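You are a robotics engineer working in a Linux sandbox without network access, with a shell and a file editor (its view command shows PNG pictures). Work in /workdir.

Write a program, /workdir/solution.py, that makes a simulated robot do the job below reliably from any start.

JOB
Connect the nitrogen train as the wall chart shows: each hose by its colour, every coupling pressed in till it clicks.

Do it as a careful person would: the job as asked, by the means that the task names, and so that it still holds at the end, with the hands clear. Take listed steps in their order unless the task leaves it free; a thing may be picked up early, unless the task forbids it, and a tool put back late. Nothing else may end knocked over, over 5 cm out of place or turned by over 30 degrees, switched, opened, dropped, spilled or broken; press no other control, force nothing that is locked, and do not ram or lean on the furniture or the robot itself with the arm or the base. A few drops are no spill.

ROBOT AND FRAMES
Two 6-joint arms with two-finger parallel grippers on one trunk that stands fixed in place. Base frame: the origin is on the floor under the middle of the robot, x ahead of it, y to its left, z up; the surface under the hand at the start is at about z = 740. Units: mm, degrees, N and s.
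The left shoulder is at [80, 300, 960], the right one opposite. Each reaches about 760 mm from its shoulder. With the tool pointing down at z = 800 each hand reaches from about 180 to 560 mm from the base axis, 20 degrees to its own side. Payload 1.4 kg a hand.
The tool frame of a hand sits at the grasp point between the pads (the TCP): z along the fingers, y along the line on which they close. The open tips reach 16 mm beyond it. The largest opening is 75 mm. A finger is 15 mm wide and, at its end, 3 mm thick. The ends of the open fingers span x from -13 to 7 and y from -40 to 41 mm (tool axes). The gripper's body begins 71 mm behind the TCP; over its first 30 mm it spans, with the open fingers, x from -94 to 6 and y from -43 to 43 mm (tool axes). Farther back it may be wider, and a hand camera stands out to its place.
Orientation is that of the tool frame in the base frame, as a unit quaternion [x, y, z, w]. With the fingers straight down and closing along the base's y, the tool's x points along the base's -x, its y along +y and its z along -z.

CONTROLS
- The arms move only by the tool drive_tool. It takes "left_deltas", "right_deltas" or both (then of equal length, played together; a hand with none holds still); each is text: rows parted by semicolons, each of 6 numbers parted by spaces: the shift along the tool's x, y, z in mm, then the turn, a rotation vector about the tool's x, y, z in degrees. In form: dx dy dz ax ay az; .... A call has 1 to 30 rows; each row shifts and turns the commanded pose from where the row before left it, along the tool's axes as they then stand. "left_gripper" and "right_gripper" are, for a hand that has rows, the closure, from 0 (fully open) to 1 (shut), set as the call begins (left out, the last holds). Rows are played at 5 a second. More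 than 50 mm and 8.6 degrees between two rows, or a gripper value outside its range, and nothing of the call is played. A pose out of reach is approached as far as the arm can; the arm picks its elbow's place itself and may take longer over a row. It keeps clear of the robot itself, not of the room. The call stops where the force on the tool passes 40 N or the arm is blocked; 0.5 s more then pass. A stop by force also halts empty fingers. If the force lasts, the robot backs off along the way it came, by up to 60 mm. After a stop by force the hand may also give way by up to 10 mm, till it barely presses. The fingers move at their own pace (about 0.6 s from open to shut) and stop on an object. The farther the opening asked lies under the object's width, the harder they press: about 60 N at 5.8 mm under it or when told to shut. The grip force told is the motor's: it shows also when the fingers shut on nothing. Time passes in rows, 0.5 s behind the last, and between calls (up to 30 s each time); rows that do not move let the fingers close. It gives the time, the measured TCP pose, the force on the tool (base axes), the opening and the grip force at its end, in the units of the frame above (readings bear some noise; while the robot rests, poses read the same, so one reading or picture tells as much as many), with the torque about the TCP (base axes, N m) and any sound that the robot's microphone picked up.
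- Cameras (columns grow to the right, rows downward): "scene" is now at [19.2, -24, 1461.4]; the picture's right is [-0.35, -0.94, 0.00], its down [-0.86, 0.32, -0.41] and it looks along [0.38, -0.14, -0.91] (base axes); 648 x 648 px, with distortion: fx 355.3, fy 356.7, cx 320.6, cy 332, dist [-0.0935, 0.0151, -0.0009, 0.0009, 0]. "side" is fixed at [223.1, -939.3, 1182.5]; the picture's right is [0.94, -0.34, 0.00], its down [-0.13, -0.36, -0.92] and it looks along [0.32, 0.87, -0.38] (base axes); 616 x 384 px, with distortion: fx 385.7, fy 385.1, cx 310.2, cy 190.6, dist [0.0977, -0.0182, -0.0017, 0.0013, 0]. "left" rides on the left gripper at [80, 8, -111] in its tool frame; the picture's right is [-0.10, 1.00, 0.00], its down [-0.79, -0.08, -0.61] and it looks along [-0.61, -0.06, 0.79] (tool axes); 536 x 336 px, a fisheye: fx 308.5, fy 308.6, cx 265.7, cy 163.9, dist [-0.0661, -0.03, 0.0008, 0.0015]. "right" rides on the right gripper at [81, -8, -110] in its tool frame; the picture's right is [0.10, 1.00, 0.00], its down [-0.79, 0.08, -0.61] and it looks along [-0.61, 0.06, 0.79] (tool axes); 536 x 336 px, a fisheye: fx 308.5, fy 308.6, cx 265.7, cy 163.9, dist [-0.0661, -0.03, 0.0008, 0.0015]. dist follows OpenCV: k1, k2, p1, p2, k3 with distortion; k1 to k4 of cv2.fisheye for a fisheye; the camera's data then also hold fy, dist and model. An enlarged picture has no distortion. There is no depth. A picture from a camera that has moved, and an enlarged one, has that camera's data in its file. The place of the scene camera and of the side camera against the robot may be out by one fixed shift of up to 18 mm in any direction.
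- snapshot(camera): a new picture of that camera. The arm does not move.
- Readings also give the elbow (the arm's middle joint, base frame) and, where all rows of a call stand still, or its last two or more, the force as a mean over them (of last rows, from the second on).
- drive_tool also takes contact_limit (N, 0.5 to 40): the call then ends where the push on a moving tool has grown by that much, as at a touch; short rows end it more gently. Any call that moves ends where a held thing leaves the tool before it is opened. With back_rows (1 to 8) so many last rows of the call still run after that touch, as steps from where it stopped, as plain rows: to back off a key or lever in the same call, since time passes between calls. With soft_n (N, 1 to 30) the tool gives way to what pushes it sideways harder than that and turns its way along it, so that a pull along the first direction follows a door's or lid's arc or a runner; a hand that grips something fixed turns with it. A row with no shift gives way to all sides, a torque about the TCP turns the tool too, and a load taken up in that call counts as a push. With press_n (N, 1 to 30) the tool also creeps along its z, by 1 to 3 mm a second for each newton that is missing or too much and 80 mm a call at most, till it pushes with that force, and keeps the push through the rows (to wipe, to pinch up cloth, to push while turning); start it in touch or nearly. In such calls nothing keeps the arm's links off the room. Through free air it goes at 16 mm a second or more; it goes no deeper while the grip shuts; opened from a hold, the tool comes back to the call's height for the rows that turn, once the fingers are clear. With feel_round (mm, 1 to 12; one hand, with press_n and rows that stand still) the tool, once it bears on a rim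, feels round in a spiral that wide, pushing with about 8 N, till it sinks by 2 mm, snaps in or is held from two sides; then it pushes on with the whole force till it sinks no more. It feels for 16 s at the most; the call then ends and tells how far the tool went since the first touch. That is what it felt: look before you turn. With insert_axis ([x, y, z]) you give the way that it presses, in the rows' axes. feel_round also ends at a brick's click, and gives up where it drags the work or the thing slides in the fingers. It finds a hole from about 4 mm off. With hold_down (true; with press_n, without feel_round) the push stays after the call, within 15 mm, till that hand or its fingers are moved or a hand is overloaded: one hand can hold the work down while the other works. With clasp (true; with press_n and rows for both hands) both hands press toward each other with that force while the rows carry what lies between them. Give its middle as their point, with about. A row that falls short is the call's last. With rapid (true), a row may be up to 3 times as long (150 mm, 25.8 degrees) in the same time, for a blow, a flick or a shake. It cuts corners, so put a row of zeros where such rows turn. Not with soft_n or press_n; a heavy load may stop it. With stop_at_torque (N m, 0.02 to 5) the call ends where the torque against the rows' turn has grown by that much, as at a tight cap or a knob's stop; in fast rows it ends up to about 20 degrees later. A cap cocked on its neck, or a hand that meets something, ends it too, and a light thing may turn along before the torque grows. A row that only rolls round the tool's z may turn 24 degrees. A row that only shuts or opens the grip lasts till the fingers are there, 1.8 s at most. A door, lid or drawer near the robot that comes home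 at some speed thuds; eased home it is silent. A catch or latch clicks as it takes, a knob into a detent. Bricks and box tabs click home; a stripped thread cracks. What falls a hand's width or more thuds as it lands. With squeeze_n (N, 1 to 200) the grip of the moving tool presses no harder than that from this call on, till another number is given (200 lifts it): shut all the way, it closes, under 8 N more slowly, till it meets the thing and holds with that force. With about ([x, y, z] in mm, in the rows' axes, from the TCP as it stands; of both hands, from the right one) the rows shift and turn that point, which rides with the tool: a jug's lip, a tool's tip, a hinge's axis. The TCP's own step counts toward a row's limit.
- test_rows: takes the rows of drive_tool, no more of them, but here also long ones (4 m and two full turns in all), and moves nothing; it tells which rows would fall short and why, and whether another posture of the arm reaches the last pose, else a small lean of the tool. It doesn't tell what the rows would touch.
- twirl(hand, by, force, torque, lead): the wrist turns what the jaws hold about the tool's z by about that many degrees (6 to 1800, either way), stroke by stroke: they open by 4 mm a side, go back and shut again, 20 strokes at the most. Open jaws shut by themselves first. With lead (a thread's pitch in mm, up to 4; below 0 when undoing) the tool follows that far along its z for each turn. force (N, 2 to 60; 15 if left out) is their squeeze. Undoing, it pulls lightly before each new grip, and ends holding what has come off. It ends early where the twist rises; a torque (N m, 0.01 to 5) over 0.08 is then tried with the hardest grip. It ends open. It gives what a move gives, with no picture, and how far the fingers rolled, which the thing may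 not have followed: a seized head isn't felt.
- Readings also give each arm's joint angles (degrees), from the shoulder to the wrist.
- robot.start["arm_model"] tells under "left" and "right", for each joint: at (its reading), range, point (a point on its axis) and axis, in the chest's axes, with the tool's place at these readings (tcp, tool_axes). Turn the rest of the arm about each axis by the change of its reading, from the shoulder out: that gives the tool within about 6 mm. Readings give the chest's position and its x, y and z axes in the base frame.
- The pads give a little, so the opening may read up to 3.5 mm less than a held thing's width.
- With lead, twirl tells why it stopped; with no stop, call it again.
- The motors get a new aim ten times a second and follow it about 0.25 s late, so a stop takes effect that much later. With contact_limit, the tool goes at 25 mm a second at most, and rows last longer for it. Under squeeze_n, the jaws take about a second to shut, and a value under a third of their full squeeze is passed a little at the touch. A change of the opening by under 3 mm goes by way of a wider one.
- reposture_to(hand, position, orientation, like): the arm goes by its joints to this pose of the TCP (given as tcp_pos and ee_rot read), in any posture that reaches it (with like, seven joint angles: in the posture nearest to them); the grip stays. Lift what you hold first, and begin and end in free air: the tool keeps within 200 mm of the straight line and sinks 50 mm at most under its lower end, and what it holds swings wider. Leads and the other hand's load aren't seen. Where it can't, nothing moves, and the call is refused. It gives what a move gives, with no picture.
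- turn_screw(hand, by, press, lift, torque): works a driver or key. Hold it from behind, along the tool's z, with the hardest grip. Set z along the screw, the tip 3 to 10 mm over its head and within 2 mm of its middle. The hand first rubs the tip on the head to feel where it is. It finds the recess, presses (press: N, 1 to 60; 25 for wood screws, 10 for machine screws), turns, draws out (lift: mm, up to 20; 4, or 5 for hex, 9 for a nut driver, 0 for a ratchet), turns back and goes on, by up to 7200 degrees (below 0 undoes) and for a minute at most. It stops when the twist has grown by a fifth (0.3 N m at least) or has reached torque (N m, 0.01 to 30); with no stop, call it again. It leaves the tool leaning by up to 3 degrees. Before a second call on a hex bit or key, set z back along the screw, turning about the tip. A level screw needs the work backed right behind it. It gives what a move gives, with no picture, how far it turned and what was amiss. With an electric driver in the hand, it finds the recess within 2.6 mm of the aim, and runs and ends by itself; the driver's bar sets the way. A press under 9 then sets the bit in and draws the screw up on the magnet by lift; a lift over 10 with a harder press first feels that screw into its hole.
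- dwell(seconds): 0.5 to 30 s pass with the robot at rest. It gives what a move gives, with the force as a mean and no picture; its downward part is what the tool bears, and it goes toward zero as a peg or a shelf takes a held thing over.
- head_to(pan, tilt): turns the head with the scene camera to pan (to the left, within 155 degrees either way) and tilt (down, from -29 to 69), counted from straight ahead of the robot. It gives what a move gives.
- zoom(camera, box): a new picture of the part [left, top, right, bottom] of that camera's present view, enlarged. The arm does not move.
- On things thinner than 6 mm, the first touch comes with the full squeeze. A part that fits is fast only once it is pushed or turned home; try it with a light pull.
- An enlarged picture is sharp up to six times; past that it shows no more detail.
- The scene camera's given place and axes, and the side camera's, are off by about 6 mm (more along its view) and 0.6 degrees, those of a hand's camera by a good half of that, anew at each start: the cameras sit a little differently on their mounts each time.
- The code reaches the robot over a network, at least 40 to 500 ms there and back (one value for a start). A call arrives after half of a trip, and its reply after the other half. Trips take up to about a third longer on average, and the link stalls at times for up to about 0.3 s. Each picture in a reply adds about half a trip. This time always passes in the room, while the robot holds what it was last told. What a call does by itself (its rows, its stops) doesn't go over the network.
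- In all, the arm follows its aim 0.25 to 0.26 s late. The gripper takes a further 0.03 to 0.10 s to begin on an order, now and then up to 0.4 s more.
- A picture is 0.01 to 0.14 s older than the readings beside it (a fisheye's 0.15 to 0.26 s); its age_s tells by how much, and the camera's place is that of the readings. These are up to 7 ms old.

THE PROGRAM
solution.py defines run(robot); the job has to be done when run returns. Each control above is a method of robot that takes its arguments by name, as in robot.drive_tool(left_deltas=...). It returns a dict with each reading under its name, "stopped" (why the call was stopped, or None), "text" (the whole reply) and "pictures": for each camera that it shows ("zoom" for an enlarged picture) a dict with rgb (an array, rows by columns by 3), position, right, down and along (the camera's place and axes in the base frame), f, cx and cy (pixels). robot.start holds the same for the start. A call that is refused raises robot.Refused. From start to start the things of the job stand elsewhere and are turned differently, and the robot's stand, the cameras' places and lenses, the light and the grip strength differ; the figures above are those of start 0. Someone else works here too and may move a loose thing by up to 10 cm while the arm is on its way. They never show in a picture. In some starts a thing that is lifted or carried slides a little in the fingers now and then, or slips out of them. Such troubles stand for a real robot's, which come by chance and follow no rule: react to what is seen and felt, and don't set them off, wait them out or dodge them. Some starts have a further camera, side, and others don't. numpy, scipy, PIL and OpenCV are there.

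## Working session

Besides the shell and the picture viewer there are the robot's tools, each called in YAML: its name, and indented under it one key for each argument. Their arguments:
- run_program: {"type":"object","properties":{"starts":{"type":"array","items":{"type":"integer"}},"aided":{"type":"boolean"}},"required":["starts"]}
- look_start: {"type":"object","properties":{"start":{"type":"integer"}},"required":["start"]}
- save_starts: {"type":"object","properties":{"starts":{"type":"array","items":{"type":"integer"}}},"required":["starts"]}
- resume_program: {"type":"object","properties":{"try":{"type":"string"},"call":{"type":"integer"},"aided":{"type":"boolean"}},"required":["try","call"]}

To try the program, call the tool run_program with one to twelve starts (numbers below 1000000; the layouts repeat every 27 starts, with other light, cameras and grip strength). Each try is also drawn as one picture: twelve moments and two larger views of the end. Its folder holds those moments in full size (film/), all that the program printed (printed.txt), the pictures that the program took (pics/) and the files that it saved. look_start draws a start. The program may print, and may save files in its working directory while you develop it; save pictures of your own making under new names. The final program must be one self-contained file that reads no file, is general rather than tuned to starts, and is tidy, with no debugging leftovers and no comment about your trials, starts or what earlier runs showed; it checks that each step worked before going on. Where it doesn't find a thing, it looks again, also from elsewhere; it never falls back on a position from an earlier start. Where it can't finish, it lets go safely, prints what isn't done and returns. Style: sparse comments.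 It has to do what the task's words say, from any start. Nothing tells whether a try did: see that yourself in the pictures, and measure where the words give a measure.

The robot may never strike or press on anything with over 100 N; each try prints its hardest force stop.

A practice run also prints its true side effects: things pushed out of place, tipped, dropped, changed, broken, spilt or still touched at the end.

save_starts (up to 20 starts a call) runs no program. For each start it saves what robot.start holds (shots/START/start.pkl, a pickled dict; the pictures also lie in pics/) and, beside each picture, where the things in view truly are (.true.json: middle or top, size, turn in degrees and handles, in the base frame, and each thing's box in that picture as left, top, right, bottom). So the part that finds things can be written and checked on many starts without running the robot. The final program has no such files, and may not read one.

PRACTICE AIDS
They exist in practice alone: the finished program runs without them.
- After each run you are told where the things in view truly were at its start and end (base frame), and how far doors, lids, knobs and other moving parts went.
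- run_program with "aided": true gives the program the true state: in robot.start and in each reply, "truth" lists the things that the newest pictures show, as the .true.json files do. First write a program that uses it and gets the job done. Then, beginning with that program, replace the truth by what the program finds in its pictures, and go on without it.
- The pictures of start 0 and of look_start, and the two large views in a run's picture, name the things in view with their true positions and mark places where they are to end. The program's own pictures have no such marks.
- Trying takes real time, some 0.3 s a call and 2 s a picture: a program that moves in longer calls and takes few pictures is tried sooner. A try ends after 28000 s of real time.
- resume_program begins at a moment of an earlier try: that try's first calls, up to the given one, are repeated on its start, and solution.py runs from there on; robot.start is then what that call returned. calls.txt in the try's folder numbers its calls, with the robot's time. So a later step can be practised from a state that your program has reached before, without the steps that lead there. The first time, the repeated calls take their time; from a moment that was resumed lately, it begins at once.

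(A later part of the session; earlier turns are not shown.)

```bash
cd /workdir; cat src/g_plan.py
```

```text
TILT, APEX, CARRY_Z = 44.0, np.array([7.0, 0, 16]), PORT_Z + 27
SLEEVE, NUT, HOSE = -3.0, 12.0, -26.0
FINGER = np.array([[x, 0.0, z] for z in range(16, -72, -8) for x in np.linspace(7, -13 - 0.93 * (16 - z), 2 + (16 - z) // 8)])
BODY = np.array([[x, y, z] for y in (-45, 0, 45) for x, z in
                 ((7, -71), (-45, -71), (-94, -71), (-94, -101), (-125, -150), (-125, -210))]
                + [[x, y, z] for x in (62, 98) for y in (-28, 0, 28) for z in (-96, -126)], float)


def outline(opening):
    """Points on the hand's surface, in the tool's frame."""
    thickness = 3 + 0.3 * (16 - FINGER[:, 2:])
    return np.vstack([BODY] + [FINGER + [0, side, 0] * (opening / 2 + share * thickness)
                               for side in (1, -1) for share in (0, 1)])


def raised(T, height):
    return pose(T[:3, :3], T[:3, 3] + height * UP)


def holding(station, tilt, turn):
    """The tool's pose in the frame of a coupling that it takes so far from the sleeve's middle."""
    R = attitude(turn, tilt)
    lead = 8 * max(0, 1 - (tilt / TILT) ** 2)
    return pose(R, np.array([station, 0, -5.0]) - rot([0, 0, turn]) @ [lead, 0, 0] - R @ APEX)


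@dataclass
class Grasp:
    hand: Hand
    coupling: Coupling
    station: float
    tilt: float
    turn: float
    opening: float
    clutter: float
    cost: float
    sweep: float = None

    def tool(self):
        return self.coupling.T @ holding(self.station, self.tilt, self.turn)

    def held(self):
        """The coupling's pose in the tool's frame, once the pads have squared it up."""
        return inv(holding(self.station, self.tilt, 180 * round(self.turn / 180)))


class Planner:
    """Chooses grasps, and places to lay a coupling down, from one look at the bench."""

    def __init__(self, bench, hands, loose, wanted, plugged, tried):
        self.bench, self.row, self.hands, self.loose, self.tried = bench, bench.row, hands, loose, tried
        self.wanted, self.plugged = wanted, plugged
        self.open = [colour for colour, ports in wanted.items() if not set(ports) <= set(plugged)]
        self.hanging = np.max([share * (colour not in self.open) for colour, share in bench.shares.items()], 0)

    def clearance(self, T, opening):
        """The hand's least distance from the boxes, their columns and the couplings in their ports."""
        points = apply(inv(self.row.T) @ T, outline(opening))
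        gaps = [np.min(-points[points[:, 2] < 950, 0], initial=99)]
        low = points[points[:, 2] < PORT_Z + 12]
        for y in self.row.y[list(self.plugged)]:
            gaps.append(np.min(np.maximum(-low[:, 0] - 38, np.abs(low[:, 1] - y) - 9), initial=99))
        return min(gaps)

    def obstacles(self, coupling):
        """What lies on the bench besides this coupling."""
        def paint(c, along, across, value):
            corners = apply(c.T, [[s, t, 0] for s, t in zip(along[::-1] + along, (-across,) * 2 + (across,) * 2)])
            cv2.fillConvexPoly(image, np.round(self.bench.pixels(corners[:, :2])).astype(np.int32), value)

        shares = dict(self.bench.shares)
        shares["black"] = cv2.morphologyEx((shares["black"] > 0.8).astype(np.float32), cv2.MORPH_OPEN, np.ones((4, 4)))
        image = np.max([shares[colour] for colour in self.open], 0)
        foreign = np.max([shares[colour] * (colour not in (coupling.colour, "black")) for colour in self.open], 0)
        paint(coupling, (-HEX - 3, TIP + 2), 11.5, 0)
        paint(coupling, (-38, -HEX), 7.5, 0)
        for other in self.loose:
            if other is not coupling:
                paint(other, (-HEX, COLLAR), 8, 2)
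                paint(other, (COLLAR, TIP), 3, 1)
        return np.maximum(image, foreign)

    def clutter(self, image, frames, station, tilt, opening):
        """The area of other things where the fingers come down and close, for each (x, y, heading)."""
        length, width = 7 if tilt > 35 else 11, opening / 2 + 4.5
        zone = patch((station - length, station + length), (-width, width))
        return self.bench.sample(image, frames, zone).mean(1) * 4 * length * width

    def overhung(self, coupling):
        """Whether a plugged hose hangs where the fingers come down on this coupling."""
        zone = patch((-30, 28), (-20, 20), 2)
        points = apply(coupling.T, np.c_[zone, np.full(len(zone), 20.0)])
        u, v = self.bench.pixels(on_level(self.bench.eye, points, AXIS_Z)[:, :2]).T
        return ndimage.map_coordinates(self.hanging, [v, u], order=1).sum() > 12

    def arch(self, colour, places):
        """For this hose once plugged in: how much it hangs over each place, and how much it encloses it."""
        a, b = (self.row.y[port] for port in self.wanted[colour])
        axes = np.array([max(40, 225 - 0.51 * abs(a - b)), abs(a - b) / 2])
        offsets = np.minimum(apply(inv(self.row.T), places)[:, :2] - [-37, (a + b) / 2], [-1, np.inf])
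        beyond = np.linalg.norm(offsets, axis=1) * (1 - 1 / np.linalg.norm(offsets / axes, axis=1))
        return np.exp(-(beyond / 25) ** 2), np.clip(0.7 - beyond / 60, 0, 1)

    def hindrance(self, first, later):
        """The cost of plugging one hose before another, which may lie under it or hook it on the way to its port."""
        pairs = self.pairs(later)
        if not pairs:
            return 0
        over, enclosed = self.arch(first, [coupling.place for coupling, _ in pairs])
        span = self.row.y[list(self.wanted[first])]
        beyond = [abs(self.row.y[port] - np.clip(self.row.y[port], span.min(), span.max())) for _, port in pairs]
        return 15 * over.sum() + enclosed @ np.square(beyond) / 100

    def order_costs(self):
        """For each open hose, the cost of the best order that begins with it."""
        costs = {pair: self.hindrance(*pair) for pair in permutations(self.open, 2)}
        totals = {order: sum(costs[pair] for pair in combinations(order, 2)) for order in permutations(self.open)}
        return {colour: min(total for order, total in totals.items() if order[0] == colour) for colour in self.open}

    def pairs(self, colour):
        """The loose ends of a hose, each with its port."""
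        ends = sorted((c for c in self.loose if c.colour == colour), key=lambda c: -c.place[1])
        return list(zip(ends, (port for port in self.wanted[colour] if port not in self.plugged)))

    def reaches(self, hand, T, opening):
        return (self.clearance(T, opening) > 4 and hand.solve(T, margin=3) is not None
                and hand.solve(raised(T, 55), margin=3) is not None)

    def serves(self, hand, port):
        T = level(self.row.ports[port], self.row.yaw) @ holding(SLEEVE, TILT, 0)
        return all(hand.solve(nudged(T, np.r_[-back * self.row.inward + up * UP, 0, 0, 0]), margin=5) is not None
                   for back, up in ((15, 0), (70, 30)))

    def grasps(self, coupling, hands, stations, tilts, turns):
        """The grasps that look possible, the best first."""
        image, found = self.obstacles(coupling), []
        for station, tilt, turn in product(stations, tilts, turns):
            spot = apply(coupling.T, [station, 0, 0])
            openings = (22, 15) if station < -HEX else (32, 25) if turn % 180 == 0 else (36,)
            areas = [self.clutter(image, [*spot[:2], coupling.heading + turn], 0, tilt, o)[0] for o in openings]
            choice = int(np.argmin(areas + 6 * np.arange(len(areas))))
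            skew = abs(wrap(2 * turn) / 2)
            cost = areas[choice] + 6 * choice + 0.6 * skew + 0.5 * abs(station - SLEEVE) + 0.1 * abs(tilt - TILT)
            found += [Grasp(hand, coupling, station, tilt, turn, openings[choice], areas[choice],
                            cost - 0.02 * hand.sign * coupling.place[1]) for hand in hands]
        for grasp in found:
            misses = [np.linalg.norm(gap(T, grasp.tool()) / [3, 3, 3, 8, 8, 8]) for T in self.tried]
            grasp.cost += 25 * np.sum(np.exp(-np.square(misses) / 2))
        for grasp in sorted(found, key=lambda g: g.cost):
            T = grasp.tool()
            if self.reaches(grasp.hand, T, grasp.opening) and self.spares_robot(grasp.hand, T):
                if self.overhung(coupling):
                    starts = {lead: nudged(raised(T, 18), np.r_[lead * coupling.T[:3, 0], 0, 0, 0]) for lead in (32, 20, 10)}
                    grasp.sweep = max((lead for lead in starts if self.reaches(grasp.hand, starts[lead], 0)), default=0)
                yield grasp

    @staticmethod
    def spares_robot(hand, T):
        T = nudged(T, np.array([-6, 0, -4, 0, 0, 0]))
        if (T @ hand.mount())[0, 3] > 250:
            return True
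        path = [hand.solve(raised(T, height)) for height in (120, 50, 0)]
        return all(q is not None for q in path) and hand.feasible(path)

    def for_plugging(self, coupling, port):
        hands = [hand for hand in self.hands if self.serves(hand, port)]
        return next(self.grasps(coupling, hands, (SLEEVE, -6.0, 1.0), (TILT,), (0, 18, -18)), None)

    def for_shifting(self, coupling, port, other_port=None):
        """A grasp, and a place from where the coupling is easier to plug in."""
        grasps = self.grasps(coupling, self.hands, (SLEEVE, NUT, HOSE), (TILT, 30, 15, 0), (0, 20, -20, 180))
        spots = self.spots(coupling, port, other_port)
        for grasp in islice(grasps, 12):
            for T in spots:
                tool = T @ inv(grasp.held())
                if self.reaches(grasp.hand, tool, grasp.opening) and self.spares_robot(grasp.hand, tool):
                    return grasp, T
        return None

    def spots(self, coupling, port, other_port):
        frames = np.array([[*apply(self.row.T, [-ahead, self.row.y[port] + aside, 0])[:2], self.row.yaw + turn]
                           for ahead in range(60, 190, 15) for aside in range(-195, 200, 15) for turn in (0, 20, -20)])
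        way = np.linalg.norm(frames[:, :2] - coupling.place[:2], axis=1)
        image = self.obstacles(coupling)
        cost = (self.clutter(image, frames, SLEEVE, TILT, 44) + 0.4 * self.clutter(image, frames, 18, 0, 16)
                + 0.25 * way + 0.08 * np.linalg.norm(frames[:, :2] - self.row.ports[port, :2], axis=1)
                + 0.3 * np.abs(frames[:, 2] - self.row.yaw) + 2 * np.maximum(0, 375 - frames[:, 0]) + 50 * (way < 25))
        cost += 25 * sum(self.arch(colour, frames * [1, 1, 0])[0] for colour in self.wanted if colour != coupling.colour)
        if other_port is not None:
            cost += np.maximum(0, np.linalg.norm(frames[:, :2] - self.row.ports[other_port, :2], axis=1) - 220)
        hands = [hand for hand in self.hands if self.serves(hand, port)]
        spots = (level([x, y, AXIS_Z], heading) for x, y, heading in frames[np.argsort(cost)[:150]])
        return list(islice((T for T in spots if any(self.reaches(hand, T @ holding(SLEEVE, TILT, 0), 32)
                                                    for hand in hands)), 25))
```

```bash
cd /workdir; cat src/h_job.py; cat dev/hook.py; cat dev/ed.py; cat dev/io.py
```

```text
SEARCH = ((0, 0), (0, 3), (0, -3), (3, 0), (-3, 0), (3, 3.5), (-3, 3.5), (3, -3.5), (-3, -3.5), (0, 6.5), (0, -6.5))
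PUSHES = ((21, 0), (24, 5), (26, -4), (29, 2))


class Job:
    def __init__(self, robot):
        self.link = Link(robot)
        self.hands = [Hand(self.link, side) for side in ("left", "right")]
        self.row, self.whole, self.busy = None, None, None
        self.wanted, self.plugged, self.tried, self.setbacks = {}, {}, [], Counter()

    def park(self, hand):
        if np.abs(hand.aim - hand.rest).max() > 3:
            self.travel(hand, hand.rest)
        hand.anchor()

    def travel(self, hand, goal, **options):
        """Takes an empty hand through free air, by way of a drawn-in posture where the direct way is tight."""
        def room(q):
            points = apply(hand.tool(q), outline(40))
            return min(np.min(self.row.ahead(points[points[:, 2] < 960]), initial=99), points[:, 2].min() - PORT_Z)

        start = hand.joints()
        hand.local = np.zeros(6)
        waypoints = [goal]
        if self.row is not None:
            least = min(room(start), room(goal), 30) - 2
            drawn_in = [np.r_[q[0], hand.rest[1:]] for q in (start, goal)]
            ways = [[goal], [drawn_in[1], goal], [drawn_in[0], goal], [*drawn_in, goal]]
            rooms = [min(room(q) for a, b in zip([start, *way], way) for q in np.linspace(a, b, 12)) for way in ways]
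            waypoints = ways[int(np.argmax(np.minimum(rooms, least)))]
        path = [q for a, b in zip([start, *waypoints], waypoints) for q in hand.between(a, b, 38, 6.5)]
        hand.follow(path, 48, **options)

    def scene(self, points, half):
        """Enlarged scene pictures round the points, each about half millimetres to either side."""
        views = []
        for point in points:
            pixels = half * self.whole.f[0] / apply(inv(self.whole.T), point)[2]
            views.append(self.link.zoom("scene", self.whole, self.whole.project(point), pixels))
            views[-1].T[2, 3] += self.row.eye_lift if self.row else 0
        return views

    def find_row(self):
        self.link("head_to", pan=-8, tilt=58)
        self.whole = self.link.snapshot("scene")
        self.row = Row(self.scene([np.array([480.0, y, 780]) for y in (330, -60, -450)], 230))
        for hand in self.hands:
            hand.row = self.row

    def read_chart(self):
        self.wanted = {"blue": (0, 2), "red": (1, 3), "yellow": (4, 7), "green": (5, 8), "black": (6, 9)}

    def calibrate(self, hand):
        outer = self.row.ports[0 if hand.sign > 0 else -1, 1]
        shots = []
        for extra in (0, 1, 2):
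            for share, ahead, z, yaw, tilt in ((0.95, 185, 870, 10, 0), (0.85, 125, 860, 0, 30), (0.65, 95, 825, 30, 44),
                                               (0.1, 95, 830, 0, 46), (0.25, 130, 850, -35, 35), (0.4, 180, 860, -10, 3),
                                               (0.7, 175, 840, -15, 0), (0.6, 90, 825, -30, 44)):
                place = [self.row.T[0, 3] - ahead - 8 * extra, share * outer + hand.sign * 22 * extra, z + 10 * extra]
                q = hand.solve(pose(attitude(hand.sign * yaw, tilt), place))
                if q is not None:
                    self.travel(hand, q, **{f"{hand.side}_gripper": 0})
                    shots.append((hand.joints(), hand.snapshot()))
            if hand.calibrate(shots):
                return self.park(hand)
        raise Trouble(f"the {hand.side} hand's camera could not be calibrated")

    def open_ports(self, colour):
        return [port for port in self.wanted[colour] if port not in self.plugged]

    def survey(self):
        for hand in self.hands:
            self.park(hand)
        span = np.linspace(self.row.y[0] - 40, self.row.y[-1] + 40, 3)
        bench = Bench(self.scene([apply(self.row.T, [-120, y, AXIS_Z]) for y in span], 215), self.row)
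        seated = [on_level(bench.eye, self.before(port, -12)[:3, 3], AXIS_Z) for port in self.plugged]
        loose = []
        for colour in self.wanted:
            found = [c for c in bench.couplings(colour) if all(np.linalg.norm(c.place - p) > 16 for p in seated)]
            loose += found[:len(self.open_ports(colour))]
        return Planner(bench, self.hands, loose, self.wanted, self.plugged, self.tried)

    def pick(self, grasp):
        hand = grasp.hand
        self.travel(hand, hand.solve(raised(grasp.tool(), 55), margin=0), **{f"{hand.side}_gripper": 1 - grasp.opening / 75})
        hand.locate()
        self.tried.append(grasp.tool())
        seen = grasp.coupling.seen_in(hand.zoom(grasp.coupling.place, 60))
        if seen.score < 0.5:
            raise Trouble(f"the {seen.colour} coupling is not where it was seen")
        T = grasp.tool()
        if grasp.sweep is not None:
            # Shut fingers slip past a hanging hose, and push it away as they slide back and open.
            start = nudged(T, np.r_[grasp.sweep * grasp.coupling.T[:3, 0], 0, 0, 0])
            hand.move(raised(start, 50), step=15, **{f"{hand.side}_gripper": 0.98})
            hand.move(raised(start, 18), raised(T, 18), step=7)
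            hand.grip(grasp.opening)
        hand.move(raised(T, 14), step=15)
        hand.settle(raised(T, 13), [2.5, 2, 3], APEX)
        hand.move(raised(T, 0.7), step=5)
        if np.any(np.abs(hand.settle(T, [2.5, 2.5, 1.2], APEX, tries=5)) > [6, 6, 3.5]):
            raise Trouble("the fingers did not get down beside the coupling")
        width = hand.grip(0, squeeze_n=200 if grasp.station > -HEX else 20)
        if not (11 < width < 18.5 if grasp.station > -HEX else 2 < width < 11):
            raise Trouble(f"the fingers closed to {width} mm")

    def before(self, port, ahead, up=0.0, aside=0.0):
        """A coupling's pose on a port's axis, its tip so far ahead of the ring."""
        return level(self.row.ports[port] - (TIP + ahead) * self.row.inward + up * UP + aside * self.row.left, self.row.yaw)

    def carry(self, hand, held, *goals):
        """Lifts the held coupling over the others and takes it to the goals."""
        here = hand.tool() @ held
        back = max(0, 65 - self.row.ahead(here[:3, 3]))
        lifted = nudged(here, np.r_[-back * self.row.inward + (CARRY_Z - here[2, 3]) * UP, 0, 0, 0])
        hand.move(*(T @ inv(held) for T in (lifted, *goals)), step=18)
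        if hand.reading("gripper_width") < 11:
            raise Trouble("the coupling slipped out of the fingers")

    def insert(self, hand, held, port, aside, up):
        """Tries the hole with a light push and, if the stem goes in, presses on. Tells whether it latched."""
        def at(deep, rock=0):
            T = self.before(port, -deep, up, aside) @ pose(np.eye(3), [TIP - 6, 0, 0])
            return T @ pose(rot([0, -rock, 0]), [0, 0, 0]) @ pose(np.eye(3), [6 - TIP, 0, 0]) @ inv(held)

        def push(*stages):
            try:
                hand.press(*((T, force * self.row.inward) for T, force in stages))
            except Trouble:
                if hand.reading("gripper_width") < 11:
                    raise
            return depth()

        def depth():
            return -self.row.ahead(apply(hand.tool(), tip))

        tip = apply(held, [TIP, 0, 0])
        hand.move(at(-5), step=8)
        hand.settle(at(-4), [2, 1.1, 1.1], tip, tries=6)
        self.link.sounds.clear()
        load = hand.load
        hand.move(at(3), step=2.5)
        hand.load = load
        touch = push((at(max(depth(), 1) + 2), 3))
        if push((at(touch + 6), 12), (at(touch + 6), 12.1), (at(touch + 5), 7)) - touch > 3.2:
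            for force, rock in PUSHES:
                # The push is eased off within the call, as a call that ends in it counts as blocked.
                home = at(touch + 9 + 0.25 * force, rock)
                push((at(touch + 7, rock), 8), (home, force), (home, force + 0.1), (at(touch + 9, rock), 0))
                if self.link.clicked():
                    break
        else:
            push((at(touch), 0))
        if self.link.clicked():
            return True
        hand.move(at(-5), step=5)
        return False

    def plug(self, grasp, port):
        hand, held = grasp.hand, grasp.held()
        if len(self.open_ports(grasp.coupling.colour)) == 1:
            # The hose of a second end comes down from its port and lifts the coupling's rear.
            held = held @ pose(rot([0, 3, 0]), [0, 0, 1.0])
        self.pick(grasp)
        self.carry(hand, held, self.before(port, 30, CARRY_Z - PORT_Z), self.before(port, 26, -6))
        hand.settle(self.before(port, 26, -7) @ inv(held), [5, 2.5, 3], apply(held, [TIP, 0, 0]), tries=4)
        hand.locate()
        if not any(self.insert(hand, held, port, aside, up) for aside, up in SEARCH):
            spot = level(grasp.coupling.place, grasp.coupling.heading + grasp.turn)
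            self.carry(hand, held, raised(spot, CARRY_Z - AXIS_Z), raised(spot, 3))
            raise Trouble("the coupling did not click")
        self.plugged[port] = grasp.coupling.colour
        self.release(hand, 30)

    def release(self, hand, opening):
        hand.aim_here()
        hand.grip(opening)
        T = hand.tool()
        hand.move(nudged(T, np.r_[max(0, PORT_Z + 65 - T[2, 3]) * UP - 12 * self.row.inward, 0, 0, 0]), step=15)

    def shift(self, grasp, spot):
        hand, held = grasp.hand, grasp.held()
        self.pick(grasp)
        hand.move(raised(hand.tool(), 22), raised(spot @ inv(held), 22), raised(spot @ inv(held), 2), step=12)
        self.release(hand, grasp.opening)

    def choose(self, planner):
        """The next move: a hose once begun is finished, and one that can't be taken is laid out before it is covered."""
        options = []
        for colour, order_cost in planner.order_costs().items():
            pairs = planner.pairs(colour)
            fixed = [port for port in self.wanted[colour] if port in self.plugged]
            rank = order_cost + 60 * self.setbacks[colour] - 500 * len(fixed)
            direct = [(grasp, port) for coupling, port in pairs
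                      if (grasp := planner.for_plugging(coupling, port)) and grasp.cost < 45]
            ways = {port: abs(coupling.place[1] - self.row.ports[port, 1]) for coupling, port in pairs}
            for grasp, port in direct:
                cost = grasp.cost + 0.15 * (max(ways.values()) - ways[port]) + 10 * (grasp.sweep is not None)
                options.append((rank + cost, self.plug, grasp, port))
            if not direct:
                for coupling, port in pairs:
                    if plan := planner.for_shifting(coupling, port, *fixed):
                        options.append((rank + plan[0].cost - 20, self.shift, *plan))
        if not options:
            raise Trouble("no coupling can be taken")
        return min(options, key=lambda option: option[0])[1:]

    def step(self):
        action, grasp, target = self.choose(self.survey())
        try:
            action(grasp, target)
        except Trouble:
            self.setbacks[grasp.coupling.colour] += 1
            self.release(grasp.hand, 32)
            raise
        self.setbacks[grasp.coupling.colour] += action == self.shift

    def work(self):
        for hand in self.hands:
            self.park(hand)
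        self.find_row()
        self.read_chart()
        for hand in self.hands:
            self.calibrate(hand)
        failures = 0
        for _ in range(24):
            if len(self.plugged) == 10 or failures > 4:
                break
            try:
                self.step()
            except Trouble as trouble:
                print(trouble)
                failures += 1
        self.survey()


def run(robot):
    Job(robot).work()


# ---- dev logging ----
import pickle, time, os, sys
np.set_printoptions(precision=1, suppress=True, linewidth=200)
DEV = dict(truth=[], n=0, shots=[], job=None, off=np.zeros(3), benches=[])
def _true(colour, near):
    c = [t for t in DEV['truth'] if t['name'] == colour + ' coupling']
    if not c: return None
    t = min(c, key=lambda t: np.linalg.norm(np.array(t['centre']) + DEV['off'] - near))
    return np.r_[np.array(t['centre']) + DEV['off'], wrap(t['yaw'] + 90), t['tilt'] - 90]
LOG = open('log.txt', 'w', buffering=1)
_print = print
def print(*a, **k): _print(*a, file=LOG)
def _say(*a): print('[%d %.0fs]' % (DEV['n'], DEV['job'].link.now['time']), *a)
def _wrap(cls, name, after=None, before=None):
    f = getattr(cls, name)
    def g(self, *a, **k):
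        if before: before(self, *a, **k)
        n = DEV['n']; r = f(self, *a, **k); DEV['calls'] = DEV['n'] - n
        if after: after(self, r, *a, **k)
        return r
    setattr(cls, name, g)
def _call(self, r, name, **k):
    DEV['n'] += 1
    if r.get('truth'): DEV['truth'] = r['truth']
    if r.get('heard') or r.get('stopped') or 'out of reach' in r['text']:
        _say('  !', r.get('heard'), r.get('stopped'), [v for k, v in r.items() if 'out of reach' in k])
def _state(self, name, **k):
    j = DEV['job']
    hands = [{a: (list(b) if a == 'sightings' else b) for a, b in h.__dict__.items() if a not in ('link', 'row', 'whole')} for h in j.hands]
    g = DEV.get('g')
    DEV.setdefault('states', {})[DEV['n']] = dict(hands=hands, row=j.row and dict(j.row.__dict__), off=DEV['off'],
        job={a: (b.copy() if hasattr(b, 'copy') else b) for a, b in j.__dict__.items() if a not in ('link', 'hands', 'row', 'whole', 'busy')},
        whole=getattr(j, 'whole', None) and j.whole.__dict__,
        g=g and dict(g.__dict__, hand=g.hand.side, coupling=dict(g.coupling.__dict__)))
def _make(cls, d):
    o = cls.__new__(cls); o.__dict__.update(d); return o
def restore(robot, run, n):
    st = pickle.load(open('/workdir/shots/%d/start.pkl' % (int(run.split('start')[1]) % 27), 'rb'))
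    S = pickle.load(open('/workdir/runs/%s/states.pkl' % run, 'rb'))[n]
    now = robot.start; job = DEV['job'] = Job(type('R', (), dict(start=st))); job.link.robot, job.link.now = robot, now
    job.__dict__.update(S['job']); job.row = _make(Row, S['row']); job.whole = _make(View, S['whole']); DEV['n'] = n; DEV['off'] = S['off']; DEV['benches'].append(0)
    DEV['truth'] = now.get('truth', [])
    for h, d in zip(job.hands, S['hands']): h.__dict__.update(d); h.row = job.row
    if S['g']: DEV['g'] = _make(Grasp, dict(S['g'], hand=job.hands[S['g']['hand'] == 'right'], coupling=_make(Coupling, S['g']['coupling'])))
    return job
_wrap(Link, '__call__', _call, _state)
def _survey(self, p):
    if not DEV['benches'] and DEV['truth']:
        for _ in range(2):
            DEV['off'][:2] += np.median([(c.place + 6 * c.T[:3, 0] - _true(c.colour, c.place)[:3])[:2] for c in p.loose], 0)
        _say('scene offset', DEV['off'])
    DEV['benches'].append(p.bench.image)
    im = p.bench.image.copy()
    for c in p.loose:
        a, b = p.bench.pixels(apply(c.T, [[0, 0, 0], [40, 0, 0]])[:, :2]).astype(int); cv2.line(im, tuple(map(int, a)), tuple(map(int, b)), (255, 0, 255), 1)
    cv2.imwrite('bench%02d.jpg' % len(DEV['benches']), im[..., ::-1])
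    _say('SURVEY', len(DEV['benches']), ' '.join('%s(%.0f,%.0f,%.0f|%.2f)' % (c.colour[:3], self.row.ahead(c.place), c.place[1], c.heading, c.score) for c in p.loose))
_wrap(Job, 'survey', _survey)
def _g(g): return '%s %s y%.0f st%.0f tilt%.0f turn%.0f open%.0f clutter%.0f' % (g.hand.side, g.coupling.colour, g.coupling.place[1], g.station, g.tilt, g.turn, g.opening, g.clutter) + ' cost%.0f sweep %s' % (g.cost, g.sweep)
def _set(self, g, x):
    DEV['g'] = g; _say('PLUG' if np.ndim(x) == 0 else 'SHIFT', _g(g), x if np.ndim(x) == 0 else x[:2, 3])
_wrap(Job, 'plug', before=_set); _wrap(Job, 'shift', before=_set)
def _inhand(hand):
    g = DEV['g']; B = hand.tool() @ g.held(); t = _true(g.coupling.colour, B[:3, 3])
    if t is None: return ''
    return 'true-nominal', inv(B)[:3, :3] @ (t[:3] - apply(B, [6, 0, 0])), 'yaw %.0f pitch %.0f' % (wrap(t[3] - np.degrees(np.arctan2(B[1, 0], B[0, 0]))), -t[4] - np.degrees(np.arcsin(B[2, 0])))
def _settle(self, ok, T, tol, point=(0, 0, 0), **k):
    (DEV['calls'] > 2 or tol[1] < 1.5) and _say('   settle', DEV['calls'], ok, 'load', self.load, *(_inhand(self) if self.reading('gripper_width') < 19 else ()))
_wrap(Arm, 'settle', _settle)
_wrap(Arm, 'grip', lambda self, w, o, **k: o == 0 and _say('   grip', w, 'F', self.reading('force'), *_inhand(self)))
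def _press(self, r, *stages):
    g = DEV['g']; B = self.tool() @ g.held(); t = _true(g.coupling.colour, B[:3, 3])
    DEV.setdefault('pr', []).append('%.0fN:%.1f/%s' % (max(F @ self.row.inward for T, F in stages), -self.row.ahead(apply(B, [TIP, 0, 0])), '%.0f' % (24.5 - self.row.ahead(t[:3])) if t is not None else ''))
    if len(DEV['pr']) == 1: DEV['pr'].insert(0, str((apply(B, [TIP, 0, 0]) - apply(stages[0][0] @ g.held(), [TIP, 0, 0]))[1:]))
_wrap(Arm, 'press', _press)
_wrap(Job, 'insert', lambda self, ok, hand, held, port, *o: _say('   INSERT', port, o, ok, ' '.join(DEV.pop('pr', []))))
def _seen(self, c, view):
    t = _true(c.colour, c.place); f = lambda c: np.r_[c.T[:3, :3].T @ (t[:3] - apply(c.T, [6, 0, 0])), wrap(t[3] - c.heading), -t[4]]
    _say('   seen %.2f' % c.score, self.T[:3, :3].T @ (c.place - self.place), c.heading - self.heading, *(('err before', f(self), 'after', f(c)) if t is not None else ()))
_wrap(Coupling, 'seen_in', _seen)
_wrap(Hand, 'calibrate', lambda self, ok, shots: _say('calib', self.side, ok, len(shots), [len(s[0]) for s in self.sightings], self.errors))
_wrap(Hand, 'locate', lambda self, v: np.abs(self.local).max() > 1.5 and _say('   locate', len(self.sightings[-1][0]), self.local))
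def _zoom(self, v, point, half):
    g = DEV['g']
    DEV['shots'].append(dict(n=DEV['n'], side=self.side, view=dict(v.__dict__), tool=self.tool(), width=self.reading('gripper_width'), colour=g.coupling.colour,
        lying=g.coupling.T, held=g.held(), truth=_true(g.coupling.colour, point), point=point, ports=self.row.ports, rowT=self.row.T))
_wrap(Hand, 'zoom', _zoom)
def run(robot):
    job = DEV['job'] = Job(robot); t = time.time()
    try: job.work()
    finally:
        sys.stdout.flush()
        pickle.dump(DEV['shots'], open('shots.pkl', 'wb')); pickle.dump(DEV['states'], open('states.pkl', 'wb')); _say('plugged', job.plugged, 'real', round(time.time() - t)); _print('plugged', len(job.plugged), dict(job.setbacks), 'real', round(time.time() - t))
def sub(f, a, b):
    f='/workdir/src/'+f; s=open(f).read(); assert s.count(a)==1,(f,a,s.count(a)); open(f,'w').write(s.replace(a,b))
def between(f, a, b, new):
    f='/workdir/src/'+f; s=open(f).read(); i=s.index(a); j=s.index(b,i) if b else len(s); open(f,'w').write(s[:i]+new+s[j:])
import json, glob, pickle, os, time
np.set_printoptions(precision=2,suppress=True,linewidth=200)
def load(f):
    d=json.load(open(f[:-4]+'.json')); d['rgb']=cv2.imread(f)[...,::-1]; return View(d)
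def truth(s):
    t={}
    for cn in ('scene','left','right','side'):
        f=f'/workdir/shots/{s%27}/pics/000_{cn}.true.json'
        if os.path.exists(f):
            for x in json.load(open(f))['things']:
                if 'coupling' in x['name']: t[(x['name'].split()[0],)+tuple(x['centre'])]=x['yaw']+90
    return [(k[0],np.array(k[1:]),v) for k,v in t.items()]
def save(name,im): cv2.imwrite('/workdir/v/'+name+'.png',im[...,::-1] if im.ndim==3 else im)
```

View /workdir/start0/pics/000_scene.png

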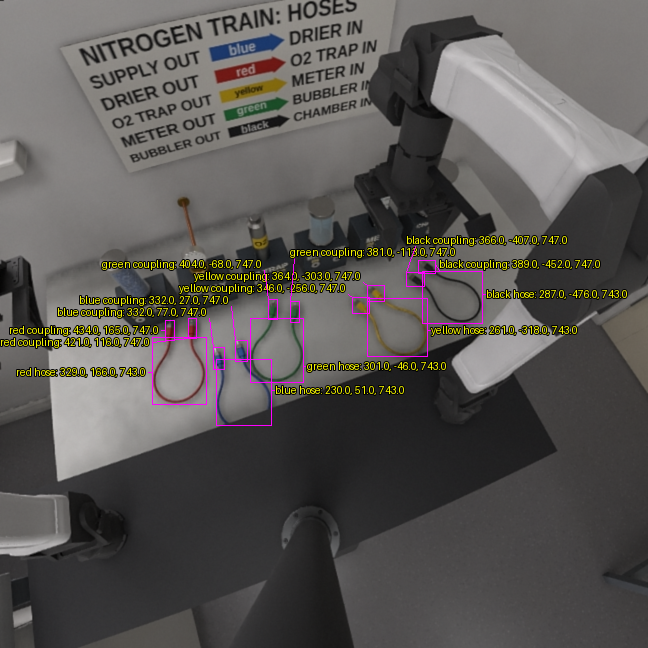

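```bash
cd /workdir; ls runs v dev; cat dev/t5.py; cat runs/020_start0/log.txt | cut -c1-220
```

```text
dev:
base.py
e1.py
e2.py
e3.py
e4.py
e5.py
e6.py
e7.py
e8.py
ed.py
hook.py
io.py
stiff.py
t1.py
t10.py
t2.pkl
t2.py
t3.py
t4.py
t5.py
t6.py
t7.py
t8.py
t9.py
x1.py
x2.py

runs:
003_start0
004_start0
005_start0
006_start0
007_start0
008_start0
009_start0
010_start0
011_start0
012_start0
013_start0
013_start1
013_start11
013_start16
013_start19
013_start2
013_start20
013_start21
013_start4
013_start5
013_start6
013_start8
014_start0
014_start5
014_start6
015_start5
015_start6
016_start0
016_start1
017_start0
018_start0
019_start0
019_start1
019_start2
020_start0

v:
a.png
b.png
m.png
scenes0.png
scenes1.png
scenes2.png
for f in ('src/a_geom.py','src/b_row.py','src/c_bench.py','dev/io.py'): exec(open('/workdir/'+f).read())
for s in (0,1,2,4,5,8,11,16,19,20,21):
    V=[load(f) for f in sorted(glob.glob(f'/workdir/runs/013_start{s}/pics/*zoom.png'))]
    row=Row(V)
    for v in V: v.T[2,3]+=row.eye_lift
    t=time.time(); B=Bench(V,row); C=[c for k in B.shares for c in B.couplings(k,3)]; t=time.time()-t
    tr=truth(s); E=[]; extra=[]
    for c in C:
        p=c.place+6*c.T[:3,0]; k=min([x for x in tr if x[0]==c.colour],key=lambda x:np.linalg.norm(x[1]-p))
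        if np.linalg.norm(k[1]-p)>30: extra.append((c.colour,round(c.score,2))); continue
        E.append(np.r_[(p-k[1])[:2],wrap(c.heading-k[2]),c.score,p[:2]])
    E=np.array(E); A=np.c_[np.ones(len(E)),E[:,5]/100]; r=E[:,:2]-A@np.linalg.lstsq(A,E[:,:2],rcond=None)[0]
    print(s,B.depth,len(E),len(tr),extra,'t %.1f'%t,'off',E[:,:2].mean(0).round(),'res',np.abs(r).max(0).round(1),'ang',E[:,2].round(),'min',E[:,3].min().round(2))
[25 28s] calib left True 8 [3, 4, 3, 7, 5, 1, 2, 4] [-0.2  0.5  0.6  0.3 -0.4  2.4 11.  18.1  3.1 -3.6 -1.7 -3.4  0.3 -1.8  3.3  0.1 -0.   0.1]
[42 53s] calib right True 8 [2, 4, 4, 8, 5, 4, 2, 4] [-0.4  0.1  0.8  3.7  0.3 -0.4 25.  16.8 -4.6 -3.9  1.2 -5.6  2.2  3.1 -1.8 -0.3  0.1  0. ]
[46 58s] scene offset [ 4.9 15.   0. ]
[46 58s] SURVEY 1 blu(135,92,0|0.99) blu(134,42,0|0.99) red(44,133,-14|0.98) red(32,182,-12|0.97) yel(121,-244,24|0.99) yel(102,-290,24|0.99) gre(83,-96,-26|0.98) gre(61,-51,-24|0.97) bla(78,-439,24|0.95) bla(100,-395,26
[86 58s] PLUG right yellow y-244 st-3 tilt44 turn0 open32 clutter0 cost-5 sweep None 4
[89 70s]    seen 0.99 [-0.9  0.4  0. ] -1.5 err before [ 1.3 -0.5 -0.5 -2.  -1. ] after [ 2.3 -0.7 -0.5 -0.5 -1. ]
[93 76s]    grip 15.1 F [-1.0, -0.3, 1.7] true-nominal [ 2.7 -0.1  0.6] yaw -1 pitch 1
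[100 85s]    settle 3 [-1.5  0.9  0.1] load [-0.  -0.2 -0.2 -0.1 -0.1 -0.2] true-nominal [ 0.   0.5 -0.3] yaw -0 pitch 0
[105 91s]    INSERT 4 (0, 0) False [-0.2 -0. ] 3N:1.1/1 12N:2.2/1 0N:-0.4/1
[112 97s]    settle 6 [-1.8 -0.4  0.4] load [-0.  -0.7 -0.3 -0.1  0.2 -0.2] true-nominal [-0.6  0.9 -0.6] yaw -0 pitch 0
[117 104s]    INSERT 4 (0, 3) False [-0.8  1.6] 3N:1.2/1 12N:2.4/1 0N:-0.7/-0
[119 105s]    settle 1 [0.4 0.8 0.9] load [-0.  -0.3 -0.  -0.3 -0.  -0.2] true-nominal [1.1 1.5 0.4] yaw 0 pitch -2
[124 112s]    INSERT 4 (0, -3) False [-0.3 -0.2] 3N:1.1/1 12N:2.3/1 0N:-1.2/-0
[127 114s]    settle 2 [-0.1 -0.5 -0.1] load [-0.  -0.5 -0.2 -0.2  0.1 -0.2] true-nominal [ 0.6 -0.1 -0.6] yaw -0 pitch -2
[132 120s]    INSERT 4 (3, 0) False [-1.2  1.4] 3N:1.4/1 12N:2.5/1 0N:-0.3/-0
[139 127s]    settle 6 [-2.2 -0.2  0.8] load [-0.1 -0.2  0.2 -0.5 -0.3 -0.1] true-nominal [-0.2  1.4  0.2] yaw 0 pitch 0
[143 134s]   ! snap None []
[143 134s]    INSERT 4 (-3, 0) True [-0.   0.6] 3N:2.2/2 12N:9.2/8 21N:12.3/13
[149 142s] SURVEY 2 blu(135,92,0|0.99) blu(134,42,0|0.99) red(44,133,-14|0.98) red(32,182,-14|0.97) yel(96,-235,-54|0.97) gre(83,-96,-26|0.98) gre(61,-51,-24|0.97) bla(78,-439,24|0.95) bla(101,-395,26|0.95)
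[187 142s] PLUG right yellow y-235 st-3 tilt44 turn0 open32 clutter0 cost-5 sweep None 7
[190 154s]    seen 0.99 [-1.9  0.8  0. ] 1.0 err before [-0.9  0.4 -0.5  1.  -0. ] after [ 1.  -0.4 -0.5  0.  -0. ]
[193 159s]    grip 15.0 F [-0.7, 1.8, 1.2] true-nominal [-1.2  1.9 -0.8] yaw 1 pitch -0
[195 162s]    locate 3 [ 0.9  1.7  0.7  0.2 -0.   0. ]
[202 169s]    settle 6 [-0.1  0.  -0.6] load [ 0.  -0.2 -0.3  0.7  0.  -0.5] true-nominal [-1.9 -0.7 -0.4] yaw 0 pitch -8
[206 177s]   ! snap None []
[206 177s]    INSERT 7 (0, 0) True [1.  1.6] 3N:4.2/2 12N:9.9/7 21N:14.8/13
[212 183s] SURVEY 3 blu(135,92,0|0.99) blu(134,42,0|0.99) red(45,133,-14|0.98) red(32,182,-14|0.97) gre(61,-51,-24|0.97) gre(84,-96,-26|0.93) bla(78,-439,24|0.95) bla(101,-395,28|0.95)
[250 183s] PLUG right black y-395 st-3 tilt44 turn0 open32 clutter0 cost-8 sweep None 6
[253 195s]    seen 0.89 [-2.5 -1.5  0. ] 2.5 err before [ 1.7 -1.1 -0.5 -1.  -1. ] after [ 4.2 -0.1 -0.5 -3.5 -1. ]
[256 200s]    grip 15.1 F [-0.2, -0.6, 0.7] true-nominal [ 1.   0.6 -0.3] yaw 1 pitch -1
[260 206s]    settle 1 [-0.   0.6 -0.9] load [ 0.2  0.6 -0.4  0.1  0.1  0. ] true-nominal [-1.1  0.8  0. ] yaw 1 pitch -0
[265 213s]    INSERT 6 (0, 0) False [ 0.6 -2.2] 3N:2.8/1 12N:3.9/1 0N:1.5/-0
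[266 214s]    settle 0 [-1.5  0.7  0.5] load [-0.  -0.2 -0.4  0.1 -0.2  0. ] true-nominal [-2.6  0.7 -0.6] yaw 1 pitch 0
[271 221s]    INSERT 6 (0, 3) False [-0.8 -0.1] 3N:3.1/1 12N:4.3/1 0N:1.9/1
[273 222s]    settle 1 [-1.1 -0.7 -0. ] load [-0.  -0.1 -0.1 -0.2 -0.2  0.1] true-nominal [-2.1  0.9 -0.1] yaw 0 pitch 0
[278 229s]    INSERT 6 (0, -3) False [-0.8 -0.5] 3N:2.8/1 12N:4.0/1 0N:2.0/-0
[280 231s]    settle 1 [ 0.4 -0.1  1. ] load [ 0.4 -0.4 -0.2 -0.2  0.4 -0. ] true-nominal [-1.5  1.4  0.3] yaw 0 pitch -2
[285 238s]    INSERT 6 (3, 0) False [-0.2  0.8] 3N:3.2/1 12N:4.3/1 0N:1.4/-1
[286 239s]    settle 0 [-1.9 -0.   0.5] load [ 0.4 -0.2  0.1 -1.2  0.4 -0. ] true-nominal [-2.2  1.4 -0.3] yaw -0 pitch -1
[290 247s]   ! snap None []
[290 247s]    INSERT 6 (-3, 0) True [0.5 2.4] 3N:3.9/1 12N:11.5/8 21N:15.0/13
[296 255s] SURVEY 4 blu(135,92,0|0.99) blu(134,42,0|0.99) red(44,133,-14|0.98) red(32,182,-12|0.97) gre(61,-52,-28|0.97) gre(84,-96,-26|0.93) bla(88,-360,-48|0.96)
[332 255s] PLUG right black y-360 st-3 tilt44 turn0 open32 clutter0 cost-7 sweep None 9
[335 266s]    seen 0.91 [-1.7 -0.4  0. ] 0.0 err before [ 0.8  0.2 -0.5  1.  -0. ] after [ 2.5  0.7 -0.5  1.  -0. ]
[338 271s]    grip 15.0 F [0.8, -0.4, 1.0] true-nominal [ 2.1  1.4 -0.1] yaw 0 pitch 0
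[343 278s]    settle 0 [-0.8 -0.6  0.6] load [ 0.3 -0.2  0.2 -0.6  0.6 -0.2] true-nominal [ 2.2  0.9 -1. ] yaw 0 pitch -7
[348 285s]    INSERT 9 (0, 0) False [ 4.1 -1.8] 3N:0.8/1 12N:1.6/1 0N:-3.8/-2
[351 288s]    settle 2 [-0.8 -0.1  0.9] load [-0.1 -0.2 -0.7 -0.4  0.2 -0.7] true-nominal [ 2.   2.3 -1.9] yaw 0 pitch -9
[356 294s]    INSERT 9 (0, 3) False [0.4 0.4] 3N:1.6/1 12N:4.7/4 0N:1.5/4
[361 298s]    settle 4 [0.5 0.2 0. ] load [-0.1  0.3 -0.5 -0.6 -0.  -0.3] true-nominal [ 1.8  1.1 -1.3] yaw 0 pitch -7
[366 305s]    INSERT 9 (0, -3) False [ 2.8 -3.5] 3N:0.4/0 12N:1.7/1 0N:-1.5/0
[368 306s]    settle 1 [-0.4  0.5 -0.5] load [ 0.  -0.2 -0.2 -0.6  0.2 -0.3] true-nominal [ 1.7  0.8 -1.8] yaw 0 pitch -7
[373 313s]    INSERT 9 (3, 0) False [2.3 0.9] 3N:0.6/0 12N:2.1/1 0N:-1.4/0
[377 316s]    settle 3 [-1.9  0.3 -0.1] load [-0.   0.  -0.5  0.3  0.2 -0.6] true-nominal [ 1.3  0.8 -1.4] yaw -1 pitch -6
[381 324s]   ! snap None []
[381 324s]    INSERT 9 (-3, 0) True [2.8 0.4] 3N:1.8/2 12N:8.8/8 21N:11.4/13
[387 330s] SURVEY 5 blu(135,92,0|0.99) blu(134,42,0|0.99) red(45,133,-14|0.98) red(32,182,-12|0.97) gre(61,-51,-24|0.97) gre(84,-96,-26|0.93)
[423 330s] PLUG right green y-96 st-3 tilt44 turn0 open32 clutter0 cost-2 sweep 32 8
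[426 344s]    seen 0.99 [-1.1  1.1  0. ] 1.0 err before [-0.4  0.1 -0.5  0.  -1. ] after [ 0.6 -1.2 -0.5 -1.  -1. ]
[436 357s]    settle 6 [-0.9 -0.6  0.7] load [ 1.3  1.   0.4  0.7 -3.9 -0.1]
[442 362s]    settle 5 [2.5 2.  2.4] load [ 1.2  1.8  0.3  1.7 -5.7 -0.4]
[443 364s]    grip 15.1 F [2.5, -2.5, 5.0] true-nominal [ 2.  -2.5 -3.1] yaw 3 pitch -1
[448 373s]    settle 4 [-4.9 18.3 -3.4] load [-4.5  0.7 -1.3 -2.  19.7 -4.5] true-nominal [-1.4 10.8 -5.4] yaw 5 pitch 1
[454 379s]   ! None stopped in row 1 (right hand): the arm was blocked; the commanded pose is now the measured one []
the right arm: stopped in row 1 (right hand): the arm was blocked; the commanded pose is now the measured one
[461 386s] SURVEY 6 blu(135,92,0|0.99) blu(135,42,0|0.99) red(45,133,-14|0.98) red(32,182,-12|0.97) gre(57,-298,8|0.97) gre(98,-138,40|0.79)
[488 386s] PLUG left red y133 st-3 tilt44 turn0 open32 clutter0 cost-3 sweep 20 3
[491 398s]    seen 0.98 [-1.6  0.1  0. ] 1.7763568394002505e-15 err before [-0.8 -0.5 -0.5 -1.  -1. ] after [ 0.8 -0.6 -0.5 -1.  -1. ]
[498 408s]    grip 15.1 F [-1.4, 0.8, 0.2] true-nominal [-1.4  0.  -0.9] yaw 2 pitch 0
[505 417s]    settle 3 [-1.7 -0.5 -0.1] load [ 0.1  0.5 -0.4 -0.  -0.3  0.2] true-nominal [-2.8 -1.4 -0.1] yaw 0 pitch 0
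[509 424s]   ! snap None []
[509 424s]    INSERT 3 (0, 0) True [0.6 1.6] 3N:4.5/0 12N:12.5/7 21N:13.8/12
[516 434s] SURVEY 7 blu(135,42,0|0.99) blu(132,70,-4|0.92) red(68,119,44|0.98) gre(57,-298,8|0.98) gre(98,-138,38|0.79)
[544 434s] PLUG left red y119 st-3 tilt44 turn0 open32 clutter0 cost-2 sweep None 1
[547 448s]    seen 0.98 [ 0.4 -1.1  0. ] -1.5 err before [-1.6 -0.5  0.5 -2.   3. ] after [-2.   0.7  0.5 -0.5  3. ]
[551 453s]    grip 15.1 F [0.1, 1.6, 2.2] true-nominal [-1.1  0.2  1.2] yaw 1 pitch 2
[557 461s]    settle 3 [ 1.3 -0.4 -1.1] load [ 0.2  0.6  0.  -0.8  0.  -0.1] true-nominal [-2.4  0.7  0.9] yaw 0 pitch -4
[561 469s]   ! snap None []
[561 469s]    INSERT 1 (0, 0) True [-0.  -0.3] 3N:4.9/2 12N:11.8/8 21N:14.7/12
[568 478s] SURVEY 8 blu(135,42,0|0.82) blu(132,70,-8|0.81) gre(57,-298,8|0.97) gre(98,-138,40|0.79)
[597 478s] SHIFT left blue y70 st-3 tilt15 turn0 open25 clutter0 cost8 sweep 32 [375.3  78.9]
[600 490s]    seen 0.92 [0.9 1.1 0. ] 1.0 err before [ 0.6  0.5 -0.5  0.  -0. ] after [-0.2 -0.8 -0.5 -1.  -0. ]
[608 501s]    settle 3 [ 2.5 -0.4  0.7] load [ 0.2  1.2  0.5 -0.2 -0.2  0.1]
[609 502s]    grip 15.1 F [0.8, -0.9, 2.7] true-nominal [-2.2 -1.6  0.2] yaw 1 pitch -2
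[617 514s] SURVEY 9 blu(104,79,0|0.93) blu(131,43,6|0.80) gre(57,-298,8|0.97) gre(98,-138,40|0.79)
[636 514s] PLUG right green y-298 st-3 tilt44 turn0 open32 clutter0 cost-6 sweep 0 8
[639 522s]    seen 0.57 [10.   6.7  0. ] -15.0 err before [-7.4  7.5 14.5 -2.   7. ] after [-17.3  -2.2  14.5  13.    7. ]
[651 535s]    settle 5 [1.4 0.7 2.4] load [-0.2  1.3 -0.6  3.2  2.3 -0.1]
[652 536s]    grip 15.5 F [-2.2, 1.2, 3.7] true-nominal [-5.2  4.3  0.8] yaw 2 pitch 13
[657 542s]    settle 4 [ 0.4 -2.3 -0.8] load [-0.2  0.1 -0.5 -0.7  1.5 -0.6] true-nominal [-7.2  4.2 -1.4] yaw 1 pitch 14
[658 542s]    locate 1 [-0.1  2.5 -0.8  0.   0.   0. ]
[662 546s]    settle 3 [-0.1 -0.8  1. ] load [-0.1  0.1 -0.5 -0.7  0.6 -0.4] true-nominal [-6.7  0.2 -1. ] yaw 1 pitch 14
[667 554s]    INSERT 8 (0, 0) False [-1.   2.5] 3N:9.1/1 12N:10.0/1 0N:8.0/1
[671 557s]    settle 3 [ 0.  -0.5 -0.2] load [-0.1 -0.2 -0.2  0.1  0.2 -0.2] true-nominal [-6.8 -0.1 -0.7] yaw 1 pitch 14
[678 579s]   ! snap None []
[678 579s]    INSERT 8 (0, 3) True [0.7 5. ] 3N:9.0/1 12N:14.7/5 21N:14.9/7 24N:16.4/10 26N:17.9/10 29N:19.9/13
[684 585s] SURVEY 10 blu(104,79,0|0.94) blu(131,43,6|0.81) gre(26,-128,38|0.99)
[704 585s] SHIFT right green y-128 st-26 tilt44 turn0 open22 clutter0 cost9 sweep 0 [ 404.7 -191.2]
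[707 595s]    seen 0.97 [-1.5  0.5  0. ] 0.0 err before [ 0.3  0.5 -0.5  0.  -0. ] after [ 1.8  0.  -0.5  0.  -0. ]
[715 607s]    grip 4.6 F [0.2, -0.3, 0.1] true-nominal [2.4 1.4 0.8] yaw 1 pitch -0
[722 616s] SURVEY 11 blu(104,79,-2|0.93) blu(131,43,6|0.80) gre(30,-176,8|0.96)
[741 616s] PLUG right green y-176 st-3 tilt44 turn0 open32 clutter0 cost-4 sweep 10 5
[744 626s]    seen 0.99 [-3.   0.4  0. ] -1.5 err before [-1.3 -0.4 -0.5 -2.  -0. ] after [ 1.7 -0.6 -0.5 -0.5 -0. ]
[751 636s]    grip 15.1 F [0.9, 0.0, 0.6] true-nominal [-2.6 -1.6 -1.2] yaw -1 pitch -0
[755 641s]    settle 1 [ 1.6  0.2 -0.2] load [-0.2  0.3 -0.1  0.3 -0.3 -0.1] true-nominal [-3.1  1.1 -1.9] yaw -1 pitch -6
[760 647s]    INSERT 5 (0, 0) False [-1.3 -0.9] 3N:3.6/-0 12N:5.0/1 0N:2.4/-0
[763 650s]    settle 2 [-0.6 -0.6  0.1] load [-0.2 -0.3 -0.1  0.2 -0.2 -0. ] true-nominal [-2.9 -0.2 -2.4] yaw -1 pitch -6
[767 658s]   ! snap None []
[767 658s]    INSERT 5 (0, 3) True [-1.7  1.3] 3N:4.2/1 12N:10.2/6 21N:15.5/13
[773 666s] SURVEY 12 blu(104,79,0|0.94) blu(131,43,6|0.80)
[792 666s] PLUG left blue y79 st-3 tilt44 turn0 open32 clutter0 cost-2 sweep 32 0
[795 677s]    seen 0.91 [ 1.  -0.5  0. ] -3.0000000000000004 err before [ 0.1 -0.9 -0.5 -4.  -0. ] after [-0.9 -0.1 -0.5 -1.  -0. ]
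[801 686s]    grip 15.7 F [0.9, 0.1, 1.1] true-nominal [-7.3  1.3 -0.4] yaw -1 pitch 0
[806 694s]    settle 4 [ 5.5 -3.   5.3] load [-0.4  0.8  1.   2.8  4.  -1.5] true-nominal [-7.7 -0.8  0.4] yaw -1 pitch -3
[814 700s]    settle 6 [-0.2  1.8 -0.3] load [-0.8 -0.   0.7  0.1  3.5 -1.5] true-nominal [-8.1 -2.2  0.9] yaw -0 pitch -2
[819 708s]    INSERT 0 (0, 0) False [2.3 4.1] 3N:8.1/-0 12N:9.2/-0 0N:7.1/-1
[823 711s]    settle 3 [-0.5  1.  -0.8] load [-0.7  0.4  0.6  0.1  2.9 -1.1] true-nominal [-7.7 -2.7  1.1] yaw 0 pitch -2
[828 718s]    INSERT 0 (0, 3) False [0.8 5.1] 3N:7.6/-1 12N:9.0/-0 0N:6.7/-1
[832 722s]    settle 3 [-1.   0.5  1. ] load [-0.6  0.3  0.7  0.5  2.7 -1.1] true-nominal [-8.2 -2.2  0.3] yaw -1 pitch -1
[836 730s]   ! snap None []
[836 730s]    INSERT 0 (0, -3) True [1.1 3.8] 3N:6.8/-1 12N:15.6/6 21N:19.9/12
[843 739s] SURVEY 13 blu(111,63,-62|0.99)
[843 739s] PLUG left blue y63 st-3 tilt44 turn0 open32 clutter0 cost-1 sweep 32 2
[845 746s]    locate 1 [ 1.3  1.7  0.6  0.  -0.1  0.1]
[846 746s]    seen 0.99 [2.5 0.4 0. ] 0.0 err before [ 1.2  0.9 -0.5  1.  -0. ] after [-1.3  0.5 -0.5  1.  -0. ]
[853 756s]    grip 15.1 F [-1.1, -0.9, 2.3] true-nominal [-0.5 -1.5 -0.6] yaw 0 pitch 1
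[861 766s]    settle 5 [1.1 0.2 0.7] load [ 0.1  0.5  0.1 -0.3 -0.1  0.6] true-nominal [-5.  -1.7  1.6] yaw -0 pitch -8
[865 774s]   ! snap None []
[865 774s]    INSERT 2 (0, 0) True [1.7 0.2] 3N:6.7/1 12N:12.7/6 21N:16.1/12
[871 782s] SURVEY 14 
[871 782s] plugged {4: 'yellow', 7: 'yellow', 6: 'black', 9: 'black', 3: 'red', 1: 'red', 8: 'green', 5: 'green', 0: 'blue', 2: 'blue'} real 1433
```

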